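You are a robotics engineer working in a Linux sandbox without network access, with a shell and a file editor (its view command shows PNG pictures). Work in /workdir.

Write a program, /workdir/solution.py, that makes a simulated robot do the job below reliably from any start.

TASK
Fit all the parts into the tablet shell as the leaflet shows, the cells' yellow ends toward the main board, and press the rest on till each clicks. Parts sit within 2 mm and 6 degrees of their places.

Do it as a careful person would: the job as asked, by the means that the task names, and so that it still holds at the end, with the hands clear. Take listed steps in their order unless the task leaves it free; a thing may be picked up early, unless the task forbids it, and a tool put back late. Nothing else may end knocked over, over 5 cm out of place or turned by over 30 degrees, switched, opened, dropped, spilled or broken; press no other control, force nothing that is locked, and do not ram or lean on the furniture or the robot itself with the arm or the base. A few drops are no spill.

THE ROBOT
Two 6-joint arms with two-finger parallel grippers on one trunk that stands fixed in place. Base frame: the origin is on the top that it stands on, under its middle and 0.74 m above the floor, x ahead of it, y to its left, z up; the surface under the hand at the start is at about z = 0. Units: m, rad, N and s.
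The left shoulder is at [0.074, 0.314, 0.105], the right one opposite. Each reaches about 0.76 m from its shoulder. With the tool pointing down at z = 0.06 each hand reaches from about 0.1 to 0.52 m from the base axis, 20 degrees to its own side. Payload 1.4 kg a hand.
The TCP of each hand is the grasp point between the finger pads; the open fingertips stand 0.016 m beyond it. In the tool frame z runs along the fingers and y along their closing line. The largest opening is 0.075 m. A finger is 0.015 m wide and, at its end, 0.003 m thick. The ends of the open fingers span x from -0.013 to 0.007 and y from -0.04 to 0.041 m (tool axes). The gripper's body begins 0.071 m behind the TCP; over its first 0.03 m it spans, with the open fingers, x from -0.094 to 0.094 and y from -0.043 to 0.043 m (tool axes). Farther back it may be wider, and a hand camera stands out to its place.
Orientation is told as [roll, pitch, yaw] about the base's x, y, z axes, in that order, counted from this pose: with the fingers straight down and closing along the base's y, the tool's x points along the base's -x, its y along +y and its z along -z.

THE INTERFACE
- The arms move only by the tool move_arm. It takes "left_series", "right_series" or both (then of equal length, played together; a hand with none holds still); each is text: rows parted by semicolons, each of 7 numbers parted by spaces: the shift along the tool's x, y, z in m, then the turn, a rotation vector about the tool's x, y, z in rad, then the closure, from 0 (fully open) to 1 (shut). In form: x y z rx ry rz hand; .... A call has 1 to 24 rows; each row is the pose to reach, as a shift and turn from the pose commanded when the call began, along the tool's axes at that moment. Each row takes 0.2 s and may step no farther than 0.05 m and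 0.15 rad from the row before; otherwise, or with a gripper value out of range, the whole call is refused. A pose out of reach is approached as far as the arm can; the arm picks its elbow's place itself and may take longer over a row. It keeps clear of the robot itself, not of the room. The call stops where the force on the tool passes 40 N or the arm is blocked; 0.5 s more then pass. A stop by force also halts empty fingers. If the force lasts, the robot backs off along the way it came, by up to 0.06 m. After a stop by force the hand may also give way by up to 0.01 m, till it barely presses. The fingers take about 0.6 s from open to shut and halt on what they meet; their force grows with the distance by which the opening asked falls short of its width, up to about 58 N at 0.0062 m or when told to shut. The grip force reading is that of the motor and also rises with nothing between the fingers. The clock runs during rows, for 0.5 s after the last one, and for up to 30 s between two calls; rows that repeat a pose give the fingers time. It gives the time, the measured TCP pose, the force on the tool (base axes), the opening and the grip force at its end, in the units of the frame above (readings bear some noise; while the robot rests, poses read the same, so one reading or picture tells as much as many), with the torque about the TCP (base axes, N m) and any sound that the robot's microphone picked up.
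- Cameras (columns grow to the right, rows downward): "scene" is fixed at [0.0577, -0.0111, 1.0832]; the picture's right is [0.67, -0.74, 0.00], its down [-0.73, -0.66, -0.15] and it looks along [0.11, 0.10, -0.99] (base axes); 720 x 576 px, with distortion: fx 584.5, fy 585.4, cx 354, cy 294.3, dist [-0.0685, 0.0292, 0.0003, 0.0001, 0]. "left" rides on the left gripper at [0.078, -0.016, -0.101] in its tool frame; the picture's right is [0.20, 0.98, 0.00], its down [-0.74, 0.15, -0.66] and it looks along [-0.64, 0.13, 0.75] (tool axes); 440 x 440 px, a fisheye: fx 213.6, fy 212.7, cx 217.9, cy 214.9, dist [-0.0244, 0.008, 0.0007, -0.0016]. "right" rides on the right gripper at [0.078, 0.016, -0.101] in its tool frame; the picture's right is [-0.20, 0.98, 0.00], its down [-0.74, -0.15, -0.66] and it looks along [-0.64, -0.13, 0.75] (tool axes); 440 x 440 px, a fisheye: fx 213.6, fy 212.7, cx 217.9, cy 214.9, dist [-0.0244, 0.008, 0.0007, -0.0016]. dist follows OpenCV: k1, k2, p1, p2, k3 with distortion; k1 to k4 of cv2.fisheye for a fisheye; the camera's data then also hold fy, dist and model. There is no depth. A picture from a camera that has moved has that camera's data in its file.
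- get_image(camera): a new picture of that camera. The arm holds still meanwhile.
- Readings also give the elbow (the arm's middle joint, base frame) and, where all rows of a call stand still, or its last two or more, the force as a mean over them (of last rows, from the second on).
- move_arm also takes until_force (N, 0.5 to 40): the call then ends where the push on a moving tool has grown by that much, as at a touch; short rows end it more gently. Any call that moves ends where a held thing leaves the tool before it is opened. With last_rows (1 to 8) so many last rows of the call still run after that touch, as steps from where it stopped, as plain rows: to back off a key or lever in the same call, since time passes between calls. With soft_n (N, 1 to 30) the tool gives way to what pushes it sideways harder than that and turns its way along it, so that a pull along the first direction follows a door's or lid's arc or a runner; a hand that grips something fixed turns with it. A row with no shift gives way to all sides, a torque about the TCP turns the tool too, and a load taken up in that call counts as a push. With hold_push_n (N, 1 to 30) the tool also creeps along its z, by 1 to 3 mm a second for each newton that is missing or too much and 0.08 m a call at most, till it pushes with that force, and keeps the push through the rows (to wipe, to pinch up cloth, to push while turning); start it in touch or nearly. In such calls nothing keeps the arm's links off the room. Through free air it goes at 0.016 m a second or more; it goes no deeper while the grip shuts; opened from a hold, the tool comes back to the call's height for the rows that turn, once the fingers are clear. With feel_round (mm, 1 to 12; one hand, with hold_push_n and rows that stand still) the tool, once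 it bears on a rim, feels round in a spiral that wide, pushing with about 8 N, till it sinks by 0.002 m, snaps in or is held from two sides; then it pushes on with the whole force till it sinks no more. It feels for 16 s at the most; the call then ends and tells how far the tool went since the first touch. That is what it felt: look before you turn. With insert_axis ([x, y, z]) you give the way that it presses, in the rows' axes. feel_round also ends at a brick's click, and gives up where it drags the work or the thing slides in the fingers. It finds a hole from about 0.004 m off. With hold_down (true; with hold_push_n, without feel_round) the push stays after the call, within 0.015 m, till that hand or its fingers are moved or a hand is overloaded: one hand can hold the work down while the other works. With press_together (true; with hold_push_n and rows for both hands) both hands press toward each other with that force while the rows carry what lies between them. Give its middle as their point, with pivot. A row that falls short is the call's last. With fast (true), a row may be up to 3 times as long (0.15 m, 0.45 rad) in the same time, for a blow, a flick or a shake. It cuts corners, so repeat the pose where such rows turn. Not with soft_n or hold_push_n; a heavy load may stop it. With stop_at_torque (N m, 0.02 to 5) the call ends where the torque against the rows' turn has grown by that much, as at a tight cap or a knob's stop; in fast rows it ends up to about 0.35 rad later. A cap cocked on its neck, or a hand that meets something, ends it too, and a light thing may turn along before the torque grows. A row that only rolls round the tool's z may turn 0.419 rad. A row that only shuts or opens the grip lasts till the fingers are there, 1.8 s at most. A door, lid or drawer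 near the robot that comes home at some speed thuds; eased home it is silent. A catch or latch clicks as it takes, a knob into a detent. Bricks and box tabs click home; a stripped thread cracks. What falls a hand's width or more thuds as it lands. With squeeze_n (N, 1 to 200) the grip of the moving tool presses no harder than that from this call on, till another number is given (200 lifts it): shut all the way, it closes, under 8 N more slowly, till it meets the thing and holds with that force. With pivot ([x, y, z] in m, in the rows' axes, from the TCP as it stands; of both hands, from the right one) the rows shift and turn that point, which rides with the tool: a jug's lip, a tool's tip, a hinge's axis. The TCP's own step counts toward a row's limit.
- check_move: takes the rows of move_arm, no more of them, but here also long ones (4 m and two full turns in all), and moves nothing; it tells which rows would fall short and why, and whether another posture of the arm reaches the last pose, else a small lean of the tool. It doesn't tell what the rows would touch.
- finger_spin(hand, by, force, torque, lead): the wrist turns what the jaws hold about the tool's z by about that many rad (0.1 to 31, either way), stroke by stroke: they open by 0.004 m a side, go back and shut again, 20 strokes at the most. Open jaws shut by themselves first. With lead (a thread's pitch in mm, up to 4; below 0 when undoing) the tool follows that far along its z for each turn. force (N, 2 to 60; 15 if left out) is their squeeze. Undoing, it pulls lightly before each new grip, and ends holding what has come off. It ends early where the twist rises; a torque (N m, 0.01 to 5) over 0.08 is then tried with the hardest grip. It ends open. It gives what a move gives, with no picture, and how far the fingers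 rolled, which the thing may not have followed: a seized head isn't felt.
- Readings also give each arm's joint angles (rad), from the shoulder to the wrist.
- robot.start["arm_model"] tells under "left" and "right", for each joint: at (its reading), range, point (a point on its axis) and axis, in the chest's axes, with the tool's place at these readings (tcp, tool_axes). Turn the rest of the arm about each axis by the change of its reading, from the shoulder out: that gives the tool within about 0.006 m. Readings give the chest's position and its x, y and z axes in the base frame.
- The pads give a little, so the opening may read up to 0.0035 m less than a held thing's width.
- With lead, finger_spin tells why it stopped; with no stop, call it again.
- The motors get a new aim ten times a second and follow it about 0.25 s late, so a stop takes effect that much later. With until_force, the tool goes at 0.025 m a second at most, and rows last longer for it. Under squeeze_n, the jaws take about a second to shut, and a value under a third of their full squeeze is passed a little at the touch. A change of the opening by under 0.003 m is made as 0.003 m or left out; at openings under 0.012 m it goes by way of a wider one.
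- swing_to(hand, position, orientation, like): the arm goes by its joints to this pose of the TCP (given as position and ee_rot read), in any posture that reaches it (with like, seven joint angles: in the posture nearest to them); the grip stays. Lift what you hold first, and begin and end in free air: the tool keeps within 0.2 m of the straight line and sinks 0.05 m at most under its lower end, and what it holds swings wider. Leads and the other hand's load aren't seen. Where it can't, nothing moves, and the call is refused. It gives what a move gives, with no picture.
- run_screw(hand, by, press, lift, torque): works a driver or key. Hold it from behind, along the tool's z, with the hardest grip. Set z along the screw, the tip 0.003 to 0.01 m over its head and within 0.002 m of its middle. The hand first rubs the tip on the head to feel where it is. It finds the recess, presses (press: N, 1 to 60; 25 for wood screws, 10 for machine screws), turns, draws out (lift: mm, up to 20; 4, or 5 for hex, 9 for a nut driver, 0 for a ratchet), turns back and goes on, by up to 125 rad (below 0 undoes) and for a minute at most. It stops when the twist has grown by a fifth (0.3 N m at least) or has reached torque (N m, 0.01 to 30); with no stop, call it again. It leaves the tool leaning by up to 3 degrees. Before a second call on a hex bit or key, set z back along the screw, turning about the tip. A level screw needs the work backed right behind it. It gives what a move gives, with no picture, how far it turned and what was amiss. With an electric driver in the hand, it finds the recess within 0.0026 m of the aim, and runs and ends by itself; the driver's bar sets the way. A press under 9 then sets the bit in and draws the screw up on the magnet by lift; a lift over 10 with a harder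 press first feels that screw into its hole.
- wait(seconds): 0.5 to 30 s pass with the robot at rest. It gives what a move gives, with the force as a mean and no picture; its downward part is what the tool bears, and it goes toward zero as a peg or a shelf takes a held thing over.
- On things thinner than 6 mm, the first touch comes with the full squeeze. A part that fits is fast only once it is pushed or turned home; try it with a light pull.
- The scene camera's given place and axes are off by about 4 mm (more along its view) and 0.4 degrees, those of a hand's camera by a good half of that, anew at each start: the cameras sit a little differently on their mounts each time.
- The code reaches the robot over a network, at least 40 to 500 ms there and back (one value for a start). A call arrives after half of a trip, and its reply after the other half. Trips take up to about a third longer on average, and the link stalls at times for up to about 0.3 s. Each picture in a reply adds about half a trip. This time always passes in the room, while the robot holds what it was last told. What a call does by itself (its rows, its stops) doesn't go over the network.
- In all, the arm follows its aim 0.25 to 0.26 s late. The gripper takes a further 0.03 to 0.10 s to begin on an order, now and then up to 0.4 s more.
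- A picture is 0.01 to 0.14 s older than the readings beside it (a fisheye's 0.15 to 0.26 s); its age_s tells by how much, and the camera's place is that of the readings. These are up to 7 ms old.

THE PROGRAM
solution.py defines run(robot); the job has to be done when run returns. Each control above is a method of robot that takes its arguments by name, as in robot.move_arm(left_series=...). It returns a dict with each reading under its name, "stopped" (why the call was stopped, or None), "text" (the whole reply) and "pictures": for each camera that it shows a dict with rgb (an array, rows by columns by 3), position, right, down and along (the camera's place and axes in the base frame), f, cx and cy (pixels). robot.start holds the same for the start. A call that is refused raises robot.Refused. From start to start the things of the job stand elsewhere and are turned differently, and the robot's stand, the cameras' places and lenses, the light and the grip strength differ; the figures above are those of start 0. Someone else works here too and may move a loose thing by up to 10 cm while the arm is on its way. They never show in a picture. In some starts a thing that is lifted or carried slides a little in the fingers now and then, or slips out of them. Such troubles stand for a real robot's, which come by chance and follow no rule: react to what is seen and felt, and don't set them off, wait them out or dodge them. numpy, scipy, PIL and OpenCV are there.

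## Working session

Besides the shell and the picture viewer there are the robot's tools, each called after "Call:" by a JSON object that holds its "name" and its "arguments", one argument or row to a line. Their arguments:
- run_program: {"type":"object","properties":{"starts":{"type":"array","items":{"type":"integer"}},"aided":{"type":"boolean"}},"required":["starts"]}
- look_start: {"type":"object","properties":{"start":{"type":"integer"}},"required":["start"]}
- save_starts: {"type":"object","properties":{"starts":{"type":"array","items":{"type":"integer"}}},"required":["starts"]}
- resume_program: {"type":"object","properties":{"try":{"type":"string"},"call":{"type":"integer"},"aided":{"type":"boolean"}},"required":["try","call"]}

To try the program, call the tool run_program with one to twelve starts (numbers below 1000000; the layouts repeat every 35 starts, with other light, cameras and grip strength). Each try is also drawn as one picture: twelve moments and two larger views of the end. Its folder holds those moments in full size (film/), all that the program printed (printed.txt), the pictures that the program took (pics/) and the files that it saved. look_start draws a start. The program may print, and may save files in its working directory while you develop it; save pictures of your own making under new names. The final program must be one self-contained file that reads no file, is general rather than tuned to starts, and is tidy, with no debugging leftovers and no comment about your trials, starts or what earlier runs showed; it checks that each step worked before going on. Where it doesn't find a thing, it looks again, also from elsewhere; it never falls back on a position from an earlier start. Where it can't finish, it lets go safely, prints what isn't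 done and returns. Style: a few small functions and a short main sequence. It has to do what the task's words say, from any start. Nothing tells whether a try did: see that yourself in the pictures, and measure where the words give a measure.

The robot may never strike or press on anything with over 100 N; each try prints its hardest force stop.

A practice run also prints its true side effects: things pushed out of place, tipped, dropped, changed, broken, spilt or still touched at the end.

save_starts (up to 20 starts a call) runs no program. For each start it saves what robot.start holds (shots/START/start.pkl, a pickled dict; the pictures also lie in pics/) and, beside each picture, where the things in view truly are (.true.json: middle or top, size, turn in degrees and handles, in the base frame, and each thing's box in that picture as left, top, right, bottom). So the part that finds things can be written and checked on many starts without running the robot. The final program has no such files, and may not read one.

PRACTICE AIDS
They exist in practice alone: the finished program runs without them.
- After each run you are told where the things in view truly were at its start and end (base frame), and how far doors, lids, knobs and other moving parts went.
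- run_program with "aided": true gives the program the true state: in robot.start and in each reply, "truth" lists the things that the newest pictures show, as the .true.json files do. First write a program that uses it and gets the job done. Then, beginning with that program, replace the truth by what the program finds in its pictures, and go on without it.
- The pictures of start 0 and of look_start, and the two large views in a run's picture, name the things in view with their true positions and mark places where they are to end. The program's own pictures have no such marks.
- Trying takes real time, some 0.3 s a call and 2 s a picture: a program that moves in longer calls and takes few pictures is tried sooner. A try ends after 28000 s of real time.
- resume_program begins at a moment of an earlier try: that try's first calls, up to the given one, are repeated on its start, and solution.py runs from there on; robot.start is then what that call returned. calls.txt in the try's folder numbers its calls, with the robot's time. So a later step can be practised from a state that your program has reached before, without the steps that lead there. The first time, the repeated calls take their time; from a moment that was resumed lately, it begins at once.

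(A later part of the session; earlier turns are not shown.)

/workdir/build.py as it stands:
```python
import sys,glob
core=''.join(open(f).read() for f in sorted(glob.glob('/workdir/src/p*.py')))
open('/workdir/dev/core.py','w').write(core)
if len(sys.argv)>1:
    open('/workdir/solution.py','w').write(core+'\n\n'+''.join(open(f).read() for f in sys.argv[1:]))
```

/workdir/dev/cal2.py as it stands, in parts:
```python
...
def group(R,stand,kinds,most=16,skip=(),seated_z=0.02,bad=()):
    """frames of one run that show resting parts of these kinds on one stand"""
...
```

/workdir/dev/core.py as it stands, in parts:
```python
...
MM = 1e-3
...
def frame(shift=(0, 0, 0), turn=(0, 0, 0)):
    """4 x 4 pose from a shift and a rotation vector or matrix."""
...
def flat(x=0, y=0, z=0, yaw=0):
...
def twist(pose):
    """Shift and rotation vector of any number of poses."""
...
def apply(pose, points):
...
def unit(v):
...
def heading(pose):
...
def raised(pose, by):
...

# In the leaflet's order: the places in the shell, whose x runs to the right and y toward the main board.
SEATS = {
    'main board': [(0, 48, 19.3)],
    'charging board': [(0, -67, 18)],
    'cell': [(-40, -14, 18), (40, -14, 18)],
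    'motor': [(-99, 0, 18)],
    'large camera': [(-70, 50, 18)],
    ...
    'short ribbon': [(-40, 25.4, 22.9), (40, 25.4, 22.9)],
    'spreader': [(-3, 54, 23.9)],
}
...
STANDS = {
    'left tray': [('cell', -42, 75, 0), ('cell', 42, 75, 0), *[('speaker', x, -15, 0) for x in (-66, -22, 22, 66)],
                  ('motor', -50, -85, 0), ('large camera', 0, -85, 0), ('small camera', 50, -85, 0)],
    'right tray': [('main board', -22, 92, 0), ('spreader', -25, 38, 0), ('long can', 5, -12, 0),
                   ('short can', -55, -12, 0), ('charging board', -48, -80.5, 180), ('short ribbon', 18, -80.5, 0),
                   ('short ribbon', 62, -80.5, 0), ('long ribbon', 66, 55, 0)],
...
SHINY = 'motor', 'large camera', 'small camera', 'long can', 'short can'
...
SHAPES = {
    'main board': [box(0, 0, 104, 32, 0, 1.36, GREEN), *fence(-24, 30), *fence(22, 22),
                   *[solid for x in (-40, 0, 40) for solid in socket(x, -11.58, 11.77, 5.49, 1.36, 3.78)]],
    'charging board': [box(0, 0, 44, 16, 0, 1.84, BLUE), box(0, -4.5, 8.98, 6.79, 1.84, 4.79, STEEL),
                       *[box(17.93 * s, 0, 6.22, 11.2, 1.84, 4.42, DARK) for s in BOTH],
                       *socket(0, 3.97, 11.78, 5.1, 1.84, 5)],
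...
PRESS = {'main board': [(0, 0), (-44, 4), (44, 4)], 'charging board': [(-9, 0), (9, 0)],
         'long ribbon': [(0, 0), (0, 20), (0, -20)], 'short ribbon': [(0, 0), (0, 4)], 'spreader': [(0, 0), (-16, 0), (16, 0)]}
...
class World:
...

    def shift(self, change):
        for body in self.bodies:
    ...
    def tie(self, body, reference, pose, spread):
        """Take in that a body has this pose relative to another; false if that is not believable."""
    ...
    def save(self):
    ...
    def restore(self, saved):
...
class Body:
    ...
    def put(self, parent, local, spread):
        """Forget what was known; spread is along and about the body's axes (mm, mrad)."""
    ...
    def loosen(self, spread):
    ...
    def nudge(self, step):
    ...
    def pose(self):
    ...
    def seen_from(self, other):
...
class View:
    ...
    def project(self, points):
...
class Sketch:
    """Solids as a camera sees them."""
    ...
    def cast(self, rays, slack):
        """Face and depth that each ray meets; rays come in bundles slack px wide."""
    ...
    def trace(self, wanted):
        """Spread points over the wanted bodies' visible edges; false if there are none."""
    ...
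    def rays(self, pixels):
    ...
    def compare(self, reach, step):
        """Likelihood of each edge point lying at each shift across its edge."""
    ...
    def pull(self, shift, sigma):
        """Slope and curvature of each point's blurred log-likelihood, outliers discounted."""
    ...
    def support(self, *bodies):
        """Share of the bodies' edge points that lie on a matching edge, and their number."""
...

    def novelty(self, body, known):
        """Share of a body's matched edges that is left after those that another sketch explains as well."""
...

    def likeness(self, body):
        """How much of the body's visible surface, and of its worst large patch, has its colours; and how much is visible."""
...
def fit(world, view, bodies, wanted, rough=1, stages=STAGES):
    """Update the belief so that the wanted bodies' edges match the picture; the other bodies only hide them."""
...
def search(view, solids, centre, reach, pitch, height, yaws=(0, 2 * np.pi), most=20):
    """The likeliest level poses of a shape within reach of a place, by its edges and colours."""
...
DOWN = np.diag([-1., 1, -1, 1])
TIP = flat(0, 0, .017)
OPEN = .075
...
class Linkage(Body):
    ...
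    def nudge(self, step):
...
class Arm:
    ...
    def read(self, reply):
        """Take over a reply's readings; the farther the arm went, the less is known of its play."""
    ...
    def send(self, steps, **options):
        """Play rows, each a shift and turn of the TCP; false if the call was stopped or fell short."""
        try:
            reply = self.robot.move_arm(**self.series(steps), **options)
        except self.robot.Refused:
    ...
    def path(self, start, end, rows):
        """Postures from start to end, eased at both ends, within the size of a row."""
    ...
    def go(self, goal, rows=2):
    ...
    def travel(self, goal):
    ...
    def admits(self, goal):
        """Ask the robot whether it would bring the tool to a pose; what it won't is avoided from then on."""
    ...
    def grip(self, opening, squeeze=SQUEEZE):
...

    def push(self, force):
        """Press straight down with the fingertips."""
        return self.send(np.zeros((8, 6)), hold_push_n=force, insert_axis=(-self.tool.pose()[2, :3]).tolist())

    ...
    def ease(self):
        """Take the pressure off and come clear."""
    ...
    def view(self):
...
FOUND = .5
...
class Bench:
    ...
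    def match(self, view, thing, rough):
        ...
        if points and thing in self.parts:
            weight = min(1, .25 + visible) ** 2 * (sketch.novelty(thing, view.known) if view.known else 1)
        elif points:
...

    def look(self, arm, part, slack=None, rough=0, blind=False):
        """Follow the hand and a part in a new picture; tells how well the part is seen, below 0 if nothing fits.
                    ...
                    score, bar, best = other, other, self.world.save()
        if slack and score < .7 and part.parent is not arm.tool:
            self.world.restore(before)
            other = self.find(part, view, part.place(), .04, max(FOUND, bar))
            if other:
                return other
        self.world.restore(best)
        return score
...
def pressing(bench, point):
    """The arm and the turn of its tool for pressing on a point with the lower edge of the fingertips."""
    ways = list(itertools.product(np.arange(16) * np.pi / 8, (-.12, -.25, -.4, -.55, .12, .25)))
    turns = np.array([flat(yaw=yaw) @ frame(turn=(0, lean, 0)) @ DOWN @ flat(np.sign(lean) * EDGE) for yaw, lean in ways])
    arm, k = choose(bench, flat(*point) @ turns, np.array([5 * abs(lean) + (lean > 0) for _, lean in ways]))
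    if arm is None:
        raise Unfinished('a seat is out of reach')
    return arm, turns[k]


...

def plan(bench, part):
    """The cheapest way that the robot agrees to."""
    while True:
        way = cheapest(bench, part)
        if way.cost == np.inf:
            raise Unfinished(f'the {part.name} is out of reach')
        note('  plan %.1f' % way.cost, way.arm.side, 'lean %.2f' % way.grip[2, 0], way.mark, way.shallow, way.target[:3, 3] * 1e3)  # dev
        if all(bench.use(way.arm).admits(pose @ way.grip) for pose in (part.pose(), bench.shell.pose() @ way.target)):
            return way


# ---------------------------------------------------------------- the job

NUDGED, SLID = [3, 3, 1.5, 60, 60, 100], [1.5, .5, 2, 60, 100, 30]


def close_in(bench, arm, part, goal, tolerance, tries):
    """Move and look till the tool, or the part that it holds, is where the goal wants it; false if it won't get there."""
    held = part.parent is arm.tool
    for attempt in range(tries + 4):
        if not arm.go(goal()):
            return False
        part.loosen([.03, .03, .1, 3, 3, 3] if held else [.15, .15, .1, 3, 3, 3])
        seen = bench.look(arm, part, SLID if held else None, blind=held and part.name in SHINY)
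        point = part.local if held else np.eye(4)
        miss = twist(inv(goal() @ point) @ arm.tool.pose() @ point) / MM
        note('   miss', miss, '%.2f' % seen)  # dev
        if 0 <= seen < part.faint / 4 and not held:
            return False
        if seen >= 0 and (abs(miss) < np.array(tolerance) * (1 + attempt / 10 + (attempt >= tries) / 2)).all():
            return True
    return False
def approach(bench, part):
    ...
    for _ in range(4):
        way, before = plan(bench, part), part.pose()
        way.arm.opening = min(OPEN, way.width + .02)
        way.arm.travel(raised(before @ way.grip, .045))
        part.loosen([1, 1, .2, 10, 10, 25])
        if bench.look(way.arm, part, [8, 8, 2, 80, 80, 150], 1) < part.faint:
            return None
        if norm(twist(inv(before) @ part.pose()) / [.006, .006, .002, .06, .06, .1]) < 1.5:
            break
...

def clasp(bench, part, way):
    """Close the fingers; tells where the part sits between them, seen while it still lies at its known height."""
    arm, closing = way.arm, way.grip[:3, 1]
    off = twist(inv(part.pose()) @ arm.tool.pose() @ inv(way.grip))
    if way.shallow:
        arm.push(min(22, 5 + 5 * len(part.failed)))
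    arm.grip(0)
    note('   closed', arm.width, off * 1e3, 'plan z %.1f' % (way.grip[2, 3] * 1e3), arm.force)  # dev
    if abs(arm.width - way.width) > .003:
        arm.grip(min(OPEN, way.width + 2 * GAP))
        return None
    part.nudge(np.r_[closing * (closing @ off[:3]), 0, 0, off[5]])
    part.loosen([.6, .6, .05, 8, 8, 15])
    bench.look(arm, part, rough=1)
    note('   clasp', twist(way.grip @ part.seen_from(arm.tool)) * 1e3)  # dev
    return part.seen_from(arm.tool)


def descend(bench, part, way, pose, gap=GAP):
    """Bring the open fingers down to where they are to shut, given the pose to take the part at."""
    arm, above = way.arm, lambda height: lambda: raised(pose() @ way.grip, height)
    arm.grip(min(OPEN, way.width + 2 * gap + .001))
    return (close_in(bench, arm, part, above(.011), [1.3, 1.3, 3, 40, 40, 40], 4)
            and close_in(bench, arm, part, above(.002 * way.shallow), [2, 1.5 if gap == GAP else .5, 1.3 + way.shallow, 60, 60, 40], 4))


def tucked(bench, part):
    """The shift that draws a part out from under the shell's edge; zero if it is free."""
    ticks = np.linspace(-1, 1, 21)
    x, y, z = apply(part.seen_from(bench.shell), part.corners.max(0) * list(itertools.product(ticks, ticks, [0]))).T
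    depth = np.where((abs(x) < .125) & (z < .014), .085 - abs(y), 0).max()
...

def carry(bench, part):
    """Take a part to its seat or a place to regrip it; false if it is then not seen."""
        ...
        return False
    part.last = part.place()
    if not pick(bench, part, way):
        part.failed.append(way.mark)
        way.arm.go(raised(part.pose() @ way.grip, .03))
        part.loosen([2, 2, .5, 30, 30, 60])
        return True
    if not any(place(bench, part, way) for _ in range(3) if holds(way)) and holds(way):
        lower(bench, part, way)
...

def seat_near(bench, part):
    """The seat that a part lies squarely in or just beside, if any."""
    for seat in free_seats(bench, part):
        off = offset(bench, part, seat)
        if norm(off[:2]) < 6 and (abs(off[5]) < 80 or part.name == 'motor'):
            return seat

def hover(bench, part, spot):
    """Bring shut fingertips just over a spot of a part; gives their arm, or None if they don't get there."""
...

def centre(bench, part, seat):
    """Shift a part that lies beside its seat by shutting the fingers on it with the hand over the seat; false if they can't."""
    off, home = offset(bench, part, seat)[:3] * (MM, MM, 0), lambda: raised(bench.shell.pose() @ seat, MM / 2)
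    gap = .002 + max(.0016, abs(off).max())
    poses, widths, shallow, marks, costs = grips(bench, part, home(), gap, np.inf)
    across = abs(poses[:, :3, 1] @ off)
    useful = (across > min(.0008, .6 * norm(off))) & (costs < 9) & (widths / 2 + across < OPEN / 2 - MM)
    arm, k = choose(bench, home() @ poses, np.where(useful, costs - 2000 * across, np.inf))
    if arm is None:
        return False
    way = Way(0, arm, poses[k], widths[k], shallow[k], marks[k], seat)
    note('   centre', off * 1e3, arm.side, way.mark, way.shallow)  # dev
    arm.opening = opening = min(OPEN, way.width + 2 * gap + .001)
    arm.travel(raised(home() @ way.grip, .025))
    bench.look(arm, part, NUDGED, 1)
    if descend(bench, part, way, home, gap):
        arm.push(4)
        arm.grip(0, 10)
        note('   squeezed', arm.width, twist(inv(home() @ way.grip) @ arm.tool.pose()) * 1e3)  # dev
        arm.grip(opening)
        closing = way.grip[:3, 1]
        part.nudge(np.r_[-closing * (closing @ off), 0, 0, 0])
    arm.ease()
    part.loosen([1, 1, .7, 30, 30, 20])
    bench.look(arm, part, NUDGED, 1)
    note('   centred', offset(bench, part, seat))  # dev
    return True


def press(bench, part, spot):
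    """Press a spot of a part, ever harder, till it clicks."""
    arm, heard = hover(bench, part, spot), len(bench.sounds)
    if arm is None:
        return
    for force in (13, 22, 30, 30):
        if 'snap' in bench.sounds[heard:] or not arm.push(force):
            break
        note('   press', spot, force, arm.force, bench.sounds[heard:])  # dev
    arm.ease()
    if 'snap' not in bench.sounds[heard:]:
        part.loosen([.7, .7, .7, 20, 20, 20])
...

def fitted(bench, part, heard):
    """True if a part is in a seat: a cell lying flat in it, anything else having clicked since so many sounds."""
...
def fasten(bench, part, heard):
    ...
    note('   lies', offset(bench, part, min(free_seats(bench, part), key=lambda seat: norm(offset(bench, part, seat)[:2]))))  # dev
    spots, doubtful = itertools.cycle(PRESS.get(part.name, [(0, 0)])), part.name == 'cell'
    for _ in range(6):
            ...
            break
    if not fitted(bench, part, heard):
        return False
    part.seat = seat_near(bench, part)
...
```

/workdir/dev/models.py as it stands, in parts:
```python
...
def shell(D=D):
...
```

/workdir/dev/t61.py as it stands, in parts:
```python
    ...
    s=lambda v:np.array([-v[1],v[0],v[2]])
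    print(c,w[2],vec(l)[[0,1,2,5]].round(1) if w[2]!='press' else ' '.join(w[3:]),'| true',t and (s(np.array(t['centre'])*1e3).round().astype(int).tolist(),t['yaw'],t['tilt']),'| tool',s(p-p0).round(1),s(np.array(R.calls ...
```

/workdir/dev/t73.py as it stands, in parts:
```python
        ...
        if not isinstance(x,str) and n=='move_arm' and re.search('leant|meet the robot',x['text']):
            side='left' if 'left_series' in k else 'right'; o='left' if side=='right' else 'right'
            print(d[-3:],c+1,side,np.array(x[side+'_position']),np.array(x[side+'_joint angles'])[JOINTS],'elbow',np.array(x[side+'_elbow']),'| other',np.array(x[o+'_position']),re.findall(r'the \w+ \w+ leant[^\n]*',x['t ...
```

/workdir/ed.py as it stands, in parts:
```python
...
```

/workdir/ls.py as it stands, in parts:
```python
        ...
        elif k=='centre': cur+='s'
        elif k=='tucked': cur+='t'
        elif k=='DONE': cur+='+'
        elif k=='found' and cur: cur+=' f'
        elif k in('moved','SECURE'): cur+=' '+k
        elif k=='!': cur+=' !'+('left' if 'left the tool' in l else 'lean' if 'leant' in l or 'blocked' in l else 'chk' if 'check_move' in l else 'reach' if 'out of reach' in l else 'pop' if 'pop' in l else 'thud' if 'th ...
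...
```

```bash
cd /workdir/dev && cat > t82.py <<'E'
from rl import *
import sys,collections
# presence test: part there (as logged) against the same part supposed on an empty pedestal / seat
def bare(v,B,part):
    others=[b for b in B if b is not part]
    sk=Sketch(v,others)
    if not sk.trace([b for b in others if b.name!='finger']): return 0,0
    hid=Sketch(v,[part]).cast(sk.rays(np.array([-1.,0,1])),3)[0].all(1)
    sk.compare(2,.25); sk.pull(np.zeros(len(sk.points)),.5)
    return (sk.good[hid]>.3).sum()/(hid.sum()+2),hid.sum()
def own(w,v,B,part,loose):
    part.loosen(loose); sk=fit(w,v,B,[part],1)
    if not sk: return None
    s,n=sk.support(part); l,vis=sk.likeness(part); return s*l,n,vis
out=collections.defaultdict(list); rng=np.random.default_rng(1)
for r,s in eval(sys.argv[1]):
    R=Run(r,s); calls=sorted(R.by)
    for c in rng.permutation(calls)[:int(sys.argv[2])]:
        f=R.by[c]
        if f[1]['model']!='fisheye' or c==0: continue
        w,v,B,name=R.case(c); T=[b for b in B if b.name==name and b.was!='tool']
        eye=v.camera.pose(); cen=apply(eye,[0,.02,.13]); near=lambda p:norm(v.project(apply(inv(eye),p[:3,3]))-(218,190))<110 and norm(p[:3,3]-eye[:3,3])<.22
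        for b in B:
            if b.name in SEATS and b.was!='tool' and near(b.pose()) and b.name in SHINY+('speaker',):
                sv=w.save(); o=own(w,v,B,b,[.3,.3,.2,5,5,10])
                if o and o[2]>.6: out[b.name,'tray' if 'tray' in str(b.was) else 'seat','there'].append((o[0],*bare(v,B,b),o[1]))
                w.restore(sv)
        spots=[(n,'seat',sh.pose()@flat(*np.array(x)*MM)) for sh in B if sh.name=='shell' for n in SHINY+('speaker',) for x in SEATS[n] if 'can' not in n or any(b.name=='main board' and b.was=='shell' for b in B)]
        spots+=[(n,'tray',t.pose()@flat(x*MM,y*MM,.012)) for t in B if t.name in STANDS for n,x,y,_ in STANDS[t.name] if n in SHINY+('speaker',)]
        for n,kind,p in spots:
            if near(p) and not any(b.name in(n,'spreader') and norm(b.pose()[:2,3]-p[:2,3])<.03 for b in B):
                b=Body(w,None,p,[0]*6,SHAPES[n]); b.name=n; o=own(w,v,B+[b],b,[1,1,.7,20,20,30])
                if o and o[2]>.6: out[n,kind,'gone'].append((o[0],*bare(v,B+[b],b),o[1]))
                b.put(None,p,[0]*6)
pickle.dump(dict(out),open('/tmp/t82.pkl','wb'))
for k in sorted(out):
    a=np.array(out[k]); q=lambda x:'/'.join('%.2f'%y for y in np.percentile(x,[2,10,50,90,98]))
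    print('%-28s'%' '.join(k),len(a),'own',q(a[:,0]),'bare',q(a[:,1]),'diff',q(a[:,0]-a[:,1]),'n',int(np.median(a[:,2])))
E
time python3 t82.py "[(28,266),(28,274),(28,281),(28,283),(28,284),(26,226),(26,210)]" 90
```

```text
large camera seat gone       54 own 0.11/0.13/0.24/0.62/0.67 bare 0.58/0.81/0.90/0.95/0.95 diff -0.81/-0.78/-0.63/-0.32/0.18 n 31
large camera seat there      105 own 0.48/0.57/0.81/0.88/0.91 bare 0.19/0.27/0.44/0.67/0.85 diff -0.28/0.01/0.33/0.54/0.63 n 26
large camera tray gone       23 own 0.01/0.02/0.04/0.17/0.66 bare 0.18/0.32/0.48/0.58/0.65 diff -0.60/-0.54/-0.43/-0.19/0.47 n 14
large camera tray there      16 own 0.49/0.50/0.69/0.80/0.83 bare 0.09/0.13/0.33/0.54/0.62 diff 0.16/0.21/0.35/0.48/0.53 n 20
long can seat gone           65 own 0.20/0.26/0.47/0.68/0.71 bare 0.39/0.57/0.89/0.93/0.94 diff -0.69/-0.57/-0.41/-0.08/0.05 n 26
long can seat there          68 own 0.02/0.15/0.59/0.80/0.86 bare 0.00/0.03/0.22/0.59/0.87 diff -0.20/-0.07/0.29/0.59/0.72 n 28
long can tray gone           30 own 0.04/0.09/0.28/0.34/0.62 bare 0.04/0.21/0.47/0.65/0.81 diff -0.55/-0.46/-0.25/0.09/0.24 n 24
long can tray there          15 own 0.21/0.23/0.36/0.63/0.66 bare 0.06/0.09/0.23/0.46/0.47 diff -0.25/-0.20/0.17/0.31/0.47 n 32
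motor seat gone              35 own 0.00/0.00/0.00/0.84/0.88 bare 0.11/0.25/0.80/0.86/0.88 diff -0.88/-0.86/-0.80/0.55/0.75 n 8
motor seat there             89 own 0.43/0.58/0.83/0.95/0.97 bare 0.06/0.16/0.33/0.46/0.54 diff 0.02/0.20/0.53/0.71/0.82 n 10
motor tray gone              17 own 0.00/0.00/0.00/0.00/0.00 bare 0.00/0.00/0.17/0.61/0.64 diff -0.64/-0.61/-0.17/0.00/0.00 n 17
motor tray there             11 own 0.24/0.37/0.67/0.91/0.93 bare 0.01/0.07/0.13/0.20/0.22 diff 0.13/0.35/0.51/0.82/0.84 n 11
short can seat gone          117 own 0.33/0.43/0.59/0.71/0.74 bare 0.50/0.76/0.92/0.96/0.96 diff -0.55/-0.48/-0.30/-0.18/-0.02 n 24
short can seat there         48 own 0.00/0.06/0.47/0.72/0.83 bare 0.00/0.11/0.32/0.79/0.88 diff -0.72/-0.49/0.20/0.43/0.46 n 23
short can tray gone          14 own 0.16/0.19/0.29/0.40/0.42 bare 0.13/0.23/0.29/0.50/0.55 diff -0.32/-0.19/-0.02/0.10/0.22 n 10
short can tray there         23 own 0.25/0.28/0.45/0.69/0.82 bare 0.06/0.19/0.35/0.46/0.60 diff -0.11/-0.05/0.13/0.35/0.65 n 26
small camera seat gone       24 own 0.10/0.25/0.40/0.54/0.59 bare 0.67/0.79/0.90/0.92/0.92 diff -0.65/-0.61/-0.51/-0.34/-0.23 n 20
small camera seat there      130 own 0.37/0.52/0.76/0.86/0.92 bare 0.18/0.31/0.47/0.66/0.75 diff -0.27/0.01/0.29/0.50/0.60 n 20
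small camera tray gone       13 own 0.00/0.02/0.04/0.18/0.66 bare 0.00/0.00/0.14/0.59/0.62 diff -0.59/-0.51/-0.01/0.18/0.47 n 12
small camera tray there      21 own 0.34/0.42/0.65/0.80/0.81 bare 0.03/0.09/0.27/0.42/0.48 diff 0.10/0.21/0.35/0.57/0.61 n 9
speaker seat gone            159 own 0.24/0.32/0.48/0.62/0.86 bare 0.58/0.79/0.93/0.95/0.96 diff -0.69/-0.59/-0.41/-0.25/0.32 n 38
speaker seat there           141 own 0.75/0.79/0.89/0.95/0.97 bare 0.07/0.26/0.56/0.73/0.82 diff 0.07/0.17/0.34/0.58/0.73 n 32
speaker tray gone            51 own 0.03/0.04/0.12/0.31/0.35 bare 0.47/0.53/0.69/0.90/0.94 diff -0.83/-0.74/-0.56/-0.43/-0.27 n 34
speaker tray there           144 own 0.80/0.86/0.93/0.97/0.99 bare 0.15/0.25/0.49/0.65/0.73 diff 0.12/0.27/0.43/0.66/0.74 n 28
real	2m24.522s
user	4m26.957s
sys	0m0.749s
```

```bash
cd /workdir
cd dev && cat > t83.py <<'E'
from rl import *
import sys
# t83.py RUN START from to truthname: push calls with true tool? and part
R=Run(int(sys.argv[1]),sys.argv[2])
for c in range(int(sys.argv[3]),int(sys.argv[4])):
    n,k,r=R.calls[c-1]
    if not isinstance(r,dict): continue
    if n=='move_arm' and ('hold_push_n' in k or 'hold_push_n' in R.calls[c][1]):
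        s='left' if 'left_series' in k else 'right'
        print(c,k.get('hold_push_n','-'),r[s+'_position'],r[s+'_ee_rot'],r[s+'_contact_force'],[(t['centre'],t['tilt']) for t in r.get('truth',[]) if t['name']==sys.argv[5] and norm(np.subtract(t['centre'][:2],r[s+'_position'][:2]))<.03],' '.join(l[:70] for l in r['text'].split('\n') if 'heard' in l or 'reach' in l or 'went' in l))
E
python3 ../lg.py 28 283 170 256 | grep "lies\|laid\|press\|centred" | cut -c1-100 | head -16; python3 t83.py 28 283 178 256 "vibration motor" | cut -c1-170
```

```text
176 lies [-0.0 -0.0 1.3 -0.5 -1.3 1.5]
180 laid [-0.0 -0.0 1.4 -0.3 1.7 1.5]
185 press (0, 0) 13 [-0.7 0.1 12.3] []
186 press (0, 0) 22 [-2.4 3.1 21.4] []
187 press (0, 0) 30 [-3.9 4.8 29.7] []
188 press (0, 0) 30 [-3.2 4.5 30.3] []
214 centred [-0.0 0.0 1.6 -9. 32.3 1.4]
218 laid [0.0 0.0 1.6 -7.9 36.7 1.4]
225 press (0, 0) 13 [0. 1.6 12.3] []
226 press (0, 0) 22 [-0.8 3.1 20.3] []
227 press (0, 0) 30 [-4.4 5.1 28.6] []
228 press (0, 0) 30 [-4.8 5.2 31.] []
246 centred [-0.1 -0.2 1.5 -11.5 64.8 1.3]
250 laid [-0.1 -0.3 1.4 -13.7 70.4 1.4]
253 press (0, 0) 13 [-0.1 -0.3 12.5] ['snap']
185 13 [0.3193, 0.1925, 0.0368] [0.015, -0.124, 1.555] [-0.7, 0.1, 12.3] [([0.315, 0.189, 0.02], 7)] 
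186 22 [0.3185, 0.1919, 0.0362] [0.003, -0.111, 1.553] [-2.4, 3.1, 21.4] [([0.315, 0.189, 0.02], 7)] 
187 30 [0.3167, 0.1924, 0.0323] [0.005, -0.105, 1.553] [-3.9, 4.8, 29.7] [([0.315, 0.189, 0.02], 7)] 
188 30 [0.3161, 0.1927, 0.0317] [0.007, -0.103, 1.552] [-3.2, 4.5, 30.3] [([0.315, 0.189, 0.02], 7)] 
209 4 [0.3174, 0.1883, 0.0343] [0.022, -0.009, 1.545] [-1.1, 0.7, 5.1] [([0.315, 0.189, 0.021], 0)] 
225 13 [0.3203, 0.1912, 0.037] [0.005, -0.122, 1.155] [0.0, 1.6, 12.3] [([0.315, 0.189, 0.02], 8)] 
226 22 [0.3198, 0.1908, 0.0364] [-0.014, -0.12, 1.155] [-0.8, 3.1, 20.3] [([0.315, 0.189, 0.02], 7)] 
227 30 [0.3192, 0.1914, 0.0328] [-0.017, -0.112, 1.152] [-4.4, 5.1, 28.6] [([0.315, 0.189, 0.02], 7)] 
228 30 [0.3183, 0.1915, 0.0321] [-0.016, -0.11, 1.152] [-4.8, 5.2, 31.0] [([0.315, 0.189, 0.02], 7)] 
241 4 [0.3145, 0.1891, 0.0323] [0.031, -0.01, 1.545] [-0.5, 0.0, 5.2] [([0.315, 0.189, 0.021], 0)] 
253 13 [0.3159, 0.1926, 0.0371] [0.026, -0.124, 1.15] [-0.1, -0.3, 12.5] [([0.315, 0.189, 0.02], 0)] heard: snap
```

```bash
cd /workdir/dev && cat > t84.py <<'E'
from rl import *
import sys,re,collections
D=collections.defaultdict(list); A=[]
for r in sys.argv[1:]:
  for f in sorted(glob.glob('/workdir/runs/%03d_start*/log.txt'%int(r))):
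    s=f.split('start')[1].split('/')[0]
    if s in('217','221','254'): continue
    R=Run(int(r),s); L=[l.split() for l in open(f)]; L=[w for w in L if len(w)>2 and w[0].isdigit()]
    for i,w in enumerate(L):
        if w[2]=='PART': cur=' '.join(w[3:-1])
        if w[2]=='press' and w[5]=='13':
            c=int(w[0]); k=R.calls[c-1][1]; sd='left' if 'left_series' in k else 'right'
            p=c-1
            while sd+'_position' not in R.calls[p-1][2]: p-=1
            def tip(c):
                x=R.calls[c-1][2]; return (frame(x[sd+'_position'],Rotation.from_euler('xyz',x[sd+'_ee_rot']).as_matrix())@DOWN@TIP)
            d=(tip(c)[:3,3]-tip(p)[:3,3])*1e3
            out=unit(tip(c)[:2,3]-np.array([.074,.314 if sd=='left' else -.314])); rad=d[:2]@out; tan=np.cross(out,d[:2])
            n=0
            for v in L[i:]:
                if v[2] in('late','!'): continue
                if v[2]!='press': n=9; break
                n+=1
                if 'snap' in ' '.join(v): break
            D[cur].append('%+.0f%+.0f/%.0f%s'%(rad,tan,-d[2],'' if n==1 else 'X' if n==9 else ':%d'%n)); A.append((rad,tan,-d[2]))
for n in D: print(n,' '.join(D[n]))
A=np.array(A); print(A.mean(0),A.std(0))
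E
python3 t84.py 26 28 2>/dev/null | cut -c1-420
```

```text
main board +2+0/6:2 +5-0/3:2 -0+0/4:2 +4-0/5:2 +1+1/3:2 +1+1/4:2 +1+0/6:2 +1-0/6:2
charging board +1-0/9:2 -0+0/7:2 +4+0/5:3 -1+1/8:2 +2-0/5:3 +1+1/6:4 +0-0/8 +0-0/6:2
motor +0-1/7 -0-0/4:2 +0+0/5:2 +2+1/4:2 +1+0/5 -0-0/5:2 +5+1/6X +4+0/7X +0+0/7 +1+0/5:2
large camera +1-1/5:2 +3-0/5:2 +0-1/5:3 +2+1/6X +0+1/5:2 +2+0/5:2 +4-0/5:3 +4+1/5 +1+0/6:2
small camera +2-0/5:3 +0-0/7 +4+0/6:4 +4+0/6:3 -2-0/7:3 +4+0/5X -2+0/7X -1-1/7X +0+0/7 +1+0/8
speaker +5-0/3:2 +1-0/5:2 +1-1/6:2 +1-0/3:3 +1-0/4:2 +0+1/4X +0-0/4:2 +0-0/3:2 +3-0/2:2 +3+0/3:3 +1+0/4:3 -0+1/5:2 +0+0/4:2 +4+0/3:2 +1+0/3:2 +1+0/7:3 +1-0/5:2 +0-0/5:2 +1-1/4:2 +1-1/3:3 -1-0/4X -0-1/8:3 +0-0/4:2 +5+0/4:2 -0-0/3:2 -1-0/4:3 +5+0/4:2 +3+0/3:2 +4+0/6:2 +1-0/3X +2+0/4X +2+0/4X +4-0/4:2
long can +1+0/3:2 +1+0/3:2 -0-0/5 +4+0/4:2 -1+1/5:2 +4-0/5 +1-0/5:2
short can +2-0/7:2 +1-0/5 +2-0/6 -0-0/7 -1+1/7 +3+0/7:2 +0-0/7
long ribbon +2-0/4:2 -0+1/3 +0+0/6 -1-0/4 +2+0/7 +1+0/6
short ribbon +1+1/6:2 +0-1/6 -0+0/6:2 +1+1/5 +4-1/7:2 -0+1/7 -0+1/5 -0+0/6:2 +1-0/5:2 +1+1/9:2 +0+0/7 +0+0/5:2
spreader -1+0/5X +3-0/4X +4+1/6 -1-1/5 -0+0/6 -1+0/5X +3+0/7
[1.26 0.09 5.28] [1.7  0.42 1.46]
```

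```bash
cd /workdir
python3 - <<'E'
from ed import *
# vision: what lies under a part
between(V,"    def novelty(self, body, known):","    def likeness(",'''    def under(self, body):
        """For each edge point, whether a body would hide it and the pixel on either side."""
        return Sketch(self.view, [body]).cast(self.rays(np.array([-1., 0, 1])), 3)[0] > 0

    def bareness(self, body):
        """Share of the edges under a body that show as if it weren't there."""
        hidden = self.under(body).all(1)
        return (self.good[hidden] > .3).sum() / (hidden.sum() + 2)

    def novelty(self, body, known):
        """How little of a body's match another sketch, which lacks it, explains as well."""
        shared = known.length @ (known.under(body).any(1) & (known.good > .3)) / (self.length @ (self.good > .3) + 1)
        return max(0, 1 - shared) * np.clip((.95 - known.bareness(body)) / .3, 0, 1)

''')
sub(B,"weight = min(1, .25 + visible) ** 2 * (sketch.novelty(thing, view.known) if view.known else 1)",
      "weight = min(1, .25 + visible) ** 2 * min(1, points / 20) * (sketch.novelty(thing, view.known) if view.known else 1)")
sub(B,'''    def look(self, arm, part,''','''    def bareness(self, view, part):
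        """Share of the known edges under a part that show in a picture all the same."""
        others = [thing for thing in self.around(view) if thing is not part]
        sketch = Sketch(view, others)
        if not sketch.trace(others):
            return 0
        sketch.compare(2, .25)
        sketch.pull(np.zeros(len(sketch.points)), .5)
        view.known = sketch
        return sketch.bareness(part)

    def look(self, arm, part,''')
sub(B,'''        if slack and score < .7 and part.parent is not arm.tool:
            self.world.restore(before)
            other = self.find(part, view, part.place(), .04, max(FOUND, bar))
            if other:
                return other
''','''        if slack and score < .8 and part.parent is not arm.tool:
            self.world.restore(best)
            if self.bareness(view, part) > max(.7, score + .2):
                note('   bare', score)  # dev
                score, bar, best = 0, 0, before
            self.world.restore(before)
            other = score < .7 and self.find(part, view, part.place(), .04, max(FOUND, bar))
            if other:
                return other
''')
# arm
between(A,"    def push(self, force):","    def shift(",'''    def push(self, force, by=(0, 0, 0)):
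        """Press straight down with the fingertips, and shift them meanwhile."""
        axes = self.tool.pose()[:3, :3]
        return self.send(np.outer(np.arange(1, 9) / 8, [*by @ axes, 0, 0, 0]), hold_push_n=force, insert_axis=(-axes[2]).tolist())

''')
# plan
sub(P,"(-.12, -.25, -.4, -.55, .12, .25)","(-.12, -.25, -.4, -.55, -.7, .12, .25, .4)")
sub(P,'''    arm, k = choose(bench, flat(*point) @ turns, np.array([5 * abs(lean) + (lean > 0) for _, lean in ways]))
    if arm is None:
        raise Unfinished('a seat is out of reach')
    return arm, turns[k]
''','''    poses, leans = flat(*point) @ turns, np.array(ways)[:, 1]
    room = finger_room(poses, np.zeros(len(poses)), 0, bench.known())
    arm, k = choose(bench, poses, 5 * abs(leans) + (leans > 0) + 700 * np.maximum(0, room.max() - room - MM))
    return arm, arm and turns[k]
''')
between(P,"def plan(bench, part):",None,'''def plan(bench, part):
    """The cheapest way that the robot agrees to; its cost is infinite if there is none."""
    while True:
        way = cheapest(bench, part)
        if way.arm: note('  plan %.1f' % way.cost, way.arm.side, 'lean %.2f' % way.grip[2, 0], way.mark, way.shallow, way.target[:3, 3] * 1e3)  # dev
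        poses = part.pose(), way.arm and bench.shell.pose() @ way.target
        if not way.arm or all(bench.use(way.arm).admits(pose @ way.grip) for pose in poses):
            return way


def awkwardness(bench, part, pose):
    """Cost of the easiest grip on a part at a pose."""
    poses, *_, costs = grips(bench, part, pose)
    best = np.argsort(costs)[:200]
    return min(30, *[(costs[best] + strain(bench, arm, pose @ poses[best])).min() for arm in bench.arms])


def better_place(bench, part):
    """A shift with nothing in its way that makes a part clearly easier to take, if there is one."""
    pose, shifts = part.pose(), []
    bar = awkwardness(bench, part, pose) - 3
    for length, turn in itertools.product((.015, .035, .07), np.arange(8) * np.pi / 4):
        shift = flat(yaw=heading(pose) + turn)[:3, 0] * length
        grounds = [bench.ground(part, flat(*share * shift) @ pose, 1) for share in np.arange(1, 7) / 6]
        rise = np.array([height - apply(pose, footprint)[:, 2] for footprint, height in grounds])
        if rise.max() < .003 and bench.allowed(part, part.place() + shift):
            cost = awkwardness(bench, part, flat(*shift[:2], min(0, rise[-1].max())) @ pose)
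            shifts.append((cost + 20 * length + 300 * np.ptp(rise), shift))
    cost, shift = min(shifts, key=lambda pair: pair[0], default=(bar, None))
    return shift if cost < bar else None
''')
# job
sub(J,"NUDGED, SLID =","AWKWARD = 12\nNUDGED, SLID =")
sub(J,'''        way, before = plan(bench, part), part.pose()
''','''        way, before = plan(bench, part), part.pose()
        if not way.arm:
            break
''')
sub(J,'''        if bench.look(way.arm, part, [8, 8, 2, 80, 80, 150], 1) < part.faint:
            return None
''','''        seen = bench.look(way.arm, part, [8, 8, 2, 80, 80, 150], 1)
        if seen < part.faint / (3 if part.parent in bench.trays and not part.failed else 1):
            return None
''')
between(J,"def clasp(","def tucked(",'''def clasp(bench, part, way):
    """Close the fingers; tells where the part sits between them, seen while it still lies at its known height."""
    arm, closing = way.arm, way.grip[:3, 1]
    if way.shallow:
        arm.go(part.pose() @ way.grip)
        arm.push(min(22, 5 + 5 * len(part.failed)))
    arm.grip(0)
    off = twist(inv(part.pose()) @ arm.tool.pose() @ inv(way.grip))
    note('   closed', arm.width, off * 1e3, 'plan z %.1f' % (way.grip[2, 3] * 1e3), arm.force)  # dev
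    if abs(arm.width - way.width) > .003:
        arm.grip(min(OPEN, way.width + 2 * GAP))
        return None
    part.nudge(np.r_[closing * (closing @ off[:3]), 0, 0, off[5]])
    along, across = abs(closing[1::-1]).round(), abs(closing[:2]).round()
    part.loosen([*.25 + 4 * across, .05, 8, 8, 80])
    bench.world.tie(part, arm.tool, part.seen_from(arm.tool), [*.1 + 99 * along, 99, 999, 999, 999 if part.name == 'motor' else 6])
    bench.look(arm, part, rough=1)
    note('   clasp', twist(way.grip @ part.seen_from(arm.tool)) * 1e3)  # dev
    return part.seen_from(arm.tool)


def descend(bench, part, way, pose, gap=GAP, tolerance=(2, 1.5, 1.3)):
    """Bring the open fingers down to where they are to shut, given the pose to take the part at."""
    arm, above = way.arm, lambda height: lambda: raised(pose() @ way.grip, height)
    arm.grip(min(OPEN, way.width + 2 * gap + .001))
    return (close_in(bench, arm, part, above(.011), [1.3, 1.3, 3, 40, 40, 40], 4)
            and close_in(bench, arm, part, above(.003 * way.shallow), np.r_[tolerance, 60, 60, 40] + np.eye(6)[2] * way.shallow, 4))


''')
sub(J,'''    part.last = part.place()
    if not pick(bench, part, way):''','''    part.last = part.place()
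    if way.cost > AWKWARD and drag(bench, part):
        return True
    if not way.arm:
        part.decoys.append(part.place())
        return False
    if not pick(bench, part, way):''')
between(J,"def hover(","def centre(","")
sub(J,"def carry(bench, part):",'''def touch(bench, part, spot, wanted=lambda: True):
    """Set shut fingertips on a spot of a part if that is still wanted after a look; gives their arm if they got there."""
    point = lambda: apply(part.pose(), [*np.array(spot) * MM, .01])
    arm, turn = pressing(bench, point() - [0, 0, .007])
    if arm is None:
        return None

    def above(height=.0035):
        pose = flat(*point()) @ turn
        return raised(pose, height - finger_room(pose, 0, 0, bench.known()))

    arm.opening = 0
    arm.travel(above(.025))
    arm.grip(0)
    part.loosen([.5, .5, .2, 5, 5, 15])
    bench.look(arm, part, NUDGED if part.seat is None else None, 1)
    note('   laid', offset(bench, part, min(free_seats(bench, part), key=lambda seat: norm(offset(bench, part, seat)[:2]))))  # dev
    if wanted() and close_in(bench, arm, part, above, [1.2, 1.2, 1.7, 90, 90, 90], 5):
        arm.go(above(0))
        return arm


def drag(bench, part):
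    """Slide a part under the fingertips to where it is easier to take; false if that can't be done."""
    shift = better_place(bench, part)
    arm = shift is not None and touch(bench, part, (0, 0))
    if arm:
        note('   drag', shift * 1e3)  # dev
        arm.push(5)
        arm.push(5, shift)
        arm.ease()
        part.put(None, flat(*shift) @ part.pose(), [4, 4, 2, 50, 50, 100])
    return bool(arm)


def carry(bench, part):''')
between(J,"def centre(","def fitted(",'''def centre(bench, part, seat):
    """Shift a part that lies beside its seat by narrowing the fingers to its width over the seat; false if they can't."""
    off, home = offset(bench, part, seat)[:3] * (MM, MM, 0), lambda: raised(bench.shell.pose() @ seat, MM / 2)
    gap = .0025 + max(.0016, abs(off).max())
    poses, widths, shallow, marks, costs = grips(bench, part, home(), gap, .002)
    across = abs(poses[:, :3, 1] @ off)
    useful = (across > min(.0008, .6 * norm(off))) & (costs < 9) & (widths / 2 + across < OPEN / 2 - MM)
    arm, k = choose(bench, home() @ poses, np.where(useful, costs - 2000 * across, np.inf))
    if arm is None:
        return False
    way = Way(0, arm, poses[k], widths[k], shallow[k], marks[k], seat)
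    note('   centre', off * 1e3, arm.side, way.mark, way.shallow)  # dev
    arm.opening = opening = min(OPEN, way.width + 2 * gap + .001)
    arm.travel(raised(home() @ way.grip, .025))
    if bench.look(arm, part, NUDGED, 1) and descend(bench, part, way, home, gap, (1.5, .5, .7)):
        if way.shallow:
            arm.go(home() @ way.grip)
            arm.push(3)
        arm.grip(way.width, 6)
        note('   squeezed', arm.width, twist(inv(home() @ way.grip) @ arm.tool.pose()) * 1e3)  # dev
        arm.grip(opening)
        closing = way.grip[:3, 1]
        part.nudge(np.r_[-closing * (closing @ off), 0, 0, 0])
    arm.ease()
    part.loosen([1, 1, .7, 30, 30, 20])
    seen = bench.look(arm, part, NUDGED, 1)
    note('   centred', offset(bench, part, seat), seen)  # dev
    return seen != 0


def press(bench, part, spot):
    """Press a spot of a part that lies in its seat, ever harder, till it clicks."""
    arm, heard = touch(bench, part, spot, lambda: seat_near(bench, part, 1.8) is not None), len(bench.sounds)
    if arm is None:
        return
    for force in (13, 22, 30, 30):
        if 'snap' in bench.sounds[heard:] or not arm.push(force):
            break
        note('   press', spot, force, arm.force, bench.sounds[heard:])  # dev
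    arm.ease()
    if 'snap' not in bench.sounds[heard:]:
        part.loosen([.7, .7, .7, 20, 20, 20])
        bench.look(arm, part, NUDGED, 1)


''')
sub(J,'''def seat_near(bench, part):
    """The seat that a part lies squarely in or just beside, if any."""''','''def seat_near(bench, part, within=6):
    """The seat that a part lies squarely in, within so many mm, if any."""''')
sub(J,"if norm(off[:2]) < 6 and","if norm(off[:2]) < within and")
between(J,"    spots, doubtful = itertools","    if not fitted(bench, part, heard):\n        return False",'''    spots, presses = itertools.cycle(PRESS.get(part.name, [(0, 0)])), 0
    for _ in range(6):
        seat = seat_near(bench, part)
        if seat is None or fitted(bench, part, heard):
            break
        miss = norm(offset(bench, part, seat)[:2])
        if (part.name == 'cell' or presses > 1 or miss > 1.1 - .4 * presses) and centre(bench, part, seat):
            presses = 0
        elif miss < 1.6 and part.name != 'cell' and presses < 3:
            press(bench, part, next(spots))
            presses += 1
        else:
            break
''')
E
python3 - <<'E'
import re
s=open('/workdir/ls.py').read()
s=s.replace("        elif k=='tucked': cur+='t'\n","        elif k=='tucked': cur+='t'\n        elif k=='drag': cur+=' DRAG'\n        elif k=='bare': cur+=' b'\n")
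s=s.replace("print(s,'|',' | '.join(re.sub(r' [LR][0-4] cdp*P?\\+$','',o) if 1 else o for o in out))","out=[re.sub(r'( [LR]\\d+ !chk){3,}',lambda m:' chk*%d'%m.group(0).count('!'),o) for o in out]\n    print(s,'|',' | '.join(o for o in out if not re.search(r':\\w+ [LR][0-6] c~?t?d~?p{0,3}P?\\+$',o))[:1100])")
open('/workdir/ls.py','w').write(s)
E
python3 build.py exp/main.py && cd dev && cat > t85.py <<'E'
exec(open('t26.py').read().split('for s in')[0].split('for L in')[0])
E
head -30 t26.py
```

```text
from layouts import *
import core,sys
core.note=print; core.record=lambda *a:0
def bench(n):
    class R: start=pickle.load(open(f'/workdir/shots/{n}/start.pkl','rb'))
    B=Bench(R); L=layout(n)
    if n==2: L['shell']=flat(.312,-.11,0,-np.pi/2)
    for th in [B.shell]+B.trays:
        T=L.get(NEW.get(th.name,th.name))
        if T is None: T=flat(.25,L['shell'][1,3]+(.29 if th.name=='left tray' else -.29),0,-np.pi/2)
        B.lay(th,T,None)
    loose=list(L['loose'])
    for p in B.parts:
        if not p.parent:
            c=[l for l in loose if l[0]==NEW.get(p.name,p.name)]
            if c:
                loose=[l for l in loose if l is not c[0]]; T=c[0][1].copy(); T[2,3]=max(0,T[2,3]); p.put(None,T,[0]*6); p.found=True
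    return B
if __name__=='__main__':
  for n in eval(sys.argv[1]):
    B=bench(n); out=[]; t=time.process_time()
    for name in core.SEATS:
        for part in [p for p in B.parts if p.name==name and p.found]:
            s=''.join(x[:2] for x in name.split())+':'
            for it in range(3):
                cost,arm,grip,width,sh,mark,target=cheapest(B,part)
                if cost==np.inf: s+='INF'; break
                lean=np.arccos(-grip[2,2])
                s+='%s%.0f%s'%(arm.side[0].upper(),cost,'h%d'%mark[0]*(name=='main board')+'s'*int(sh))+('/%.1f'%lean if lean>.01 else '')
                part.put(B.shell,target,[0]*6)
```

```bash
cd /workdir/dev && cat > t85.py <<'E'
from t26 import *
B=bench(29); P={p.name:p for p in B.parts}
def case(name,pose):
    p=P[name]; p.found=True; p.put(None,pose,[0]*6); t=time.process_time()
    w=cheapest(B,p); s=better_place(B,p)
    print(name,pose[:3,3],'cost %.1f awk %.1f'%(w.cost,awkwardness(B,p,pose)),s,s is not None and awkwardness(B,p,flat(*s)@pose),'%.1fs'%(time.process_time()-t))
    turns=np.array([flat(yaw=y)@frame(turn=(0,l,0))@DOWN for y in np.arange(16)*np.pi/8 for l in (-.12,-.25,-.4,-.55,-.7,.12,.25,.4)])
    print('   press strain',[np.round(strain(B,a,flat(*pose[:3,3])@turns).min(),1) for a in B.arms])
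T=B.trays[1].pose()
case('long ribbon',T@flat(.0755,.055,.0052))
case('long ribbon',T@flat(.0565,.055,.0052))
case('short can',T@flat(-.055,.002,.0052))
case('main board',flat(.134,-.314,0,.5))
case('main board',flat(.10,-.24,0,1.5))
case('cell',flat(.60,-.1,0,.5))
case('cell',flat(.04,.08,0,.5))
E
python3 t85.py; python3 t26.py "[21,15,0]" | cut -c1-250
```

```text
long ribbon [ 0.31 -0.47  0.01] cost 20.4 awk 18.7 None False 0.4s
   press strain [np.float64(inf), np.float64(0.0)]
long ribbon [ 0.31 -0.45  0.01] cost 20.4 awk 18.7 None False 0.4s
   press strain [np.float64(inf), np.float64(0.0)]
short can [ 0.29 -0.33  0.01] cost 2.8 awk 1.1 None False 0.4s
   press strain [np.float64(inf), np.float64(0.0)]
main board [ 0.13 -0.31  0.  ] cost 10.8 awk 7.8 None False 1.0s
   press strain [np.float64(0.0), np.float64(4.8)]
main board [ 0.1  -0.24  0.  ] cost 8.9 awk 4.3 None False 4.2s
   press strain [np.float64(0.0), np.float64(5.3)]
cell [ 0.6 -0.1  0. ] cost 27.5 awk 22.9 None False 0.6s
   press strain [np.float64(inf), np.float64(14.0)]
cell [0.04 0.08 0.  ] cost 5.5 awk 3.7 None False 2.2s
   press strain [np.float64(0.0), np.float64(0.0)]
21 2s mabo:R4h6s/0.2 chbo:R4 ce:R3 ce:L4/0.1 mo:L2 laca:L2/0.1 smca:R2 sp:L2 sp:L2 sp:R4/0.3 sp:R3/0.1 loca:R2 shca:R2 lori:R2 shri:R2 shri:R2 sp:R3
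15 2s mabo:R2h6s chbo:R4 ce:R2 ce:L4/0.2 mo:R2 laca:R2 smca:R2 sp:L2/0.1 sp:R2/0.1 sp:R2 sp:R2 loca:R2 shca:R2 lori:R2 shri:R2 shri:R2 sp:R3
0 4s mabo:R7h5s/0.1 chbo:R3s ce:L4 ce:L2 mo:L2 laca:L2 smca:L9 sp:L2 sp:L2 sp:L2 sp:L2 loca:R5/0.3 shca:R4/0.2 lori:R2/0.1 shri:R2/0.1 shri:R5/0.3 sp:R4/0.2
```

```bash
cd /workdir/dev && cat > /tmp/d.py <<'E'
import sys; sys.path.insert(0,'/workdir/dev')
from t26 import *
B=bench(29); P={p.name:p for p in B.parts}; T=B.trays[1].pose(); p=P['long ribbon']; pose=T@flat(.0755,.055,.0052); p.put(None,pose,[0]*6)
for turn in (0,2,6):
  for length in (.015,.035):
    shift = flat(yaw=heading(pose) + turn*np.pi/4)[:3, 0] * length
    g=[B.ground(p, flat(*share * shift) @ pose, 1) for share in np.arange(1, 7) / 6]
    rise = np.array([h - apply(pose, f)[:, 2] for f, h in g])
    print(turn,length,rise.max(1)*1e3,B.allowed(p,p.place()+shift),awkwardness(B,p,flat(*shift[:2], min(0, rise[-1].max()))@pose))
E
python3 /tmp/d.py
```

```text
0 0.015 [8.64 8.64 8.64 8.64 8.64 8.59] True 3.8269999930000087
0 0.035 [ 8.64  8.64  7.16  7.16 -5.2  -5.2 ] True 3.8200000000000003
2 0.015 [8.64 8.64 8.64 8.64 8.64 8.64] True 3.8269999930000087
2 0.035 [8.64 8.64 8.64 8.64 8.64 8.64] True 3.12
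6 0.015 [9.58 9.58 8.64 8.64 9.58 9.58] True 19.75799395200605
6 0.035 [8.64 8.64 8.64 9.58 8.64 9.63] True 19.75799395200605
```

```bash
cd /workdir/dev && sed -i 's/^def case(name,pose):/P["main board"].found=False\ndef case(name,pose):/' t85.py && python3 t85.py | grep -v press | head -3
```

```text
long ribbon [ 0.31 -0.47  0.01] cost 20.1 awk 18.5 [ 0.07 -0.02  0.  ] 0.1 1.9s
long ribbon [ 0.31 -0.45  0.01] cost 20.1 awk 18.5 [ 0.07 -0.02  0.  ] 0.1 1.3s
short can [ 0.29 -0.33  0.01] cost 2.8 awk 1.1 None False 0.4s
```

```bash
cd /workdir && python3 - <<'E'
from ed import *
sub(P,"300 * np.ptp(rise)","800 * np.ptp(rise)")
E
python3 build.py exp/main.py && cd dev && python3 t85.py | grep -v press | head -2; python3 -c "import ast;ast.parse(open('/workdir/solution.py').read())"; cp -r /workdir/src /tmp/src_ctx9a
```

```text
long ribbon [ 0.31 -0.47  0.01] cost 20.1 awk 18.5 [-0.01  0.    0.  ] 3.8269999930000087 2.0s
long ribbon [ 0.31 -0.45  0.01] cost 20.1 awk 18.5 [0.   0.01 0.  ] 3.8269999930000087 1.3s
```

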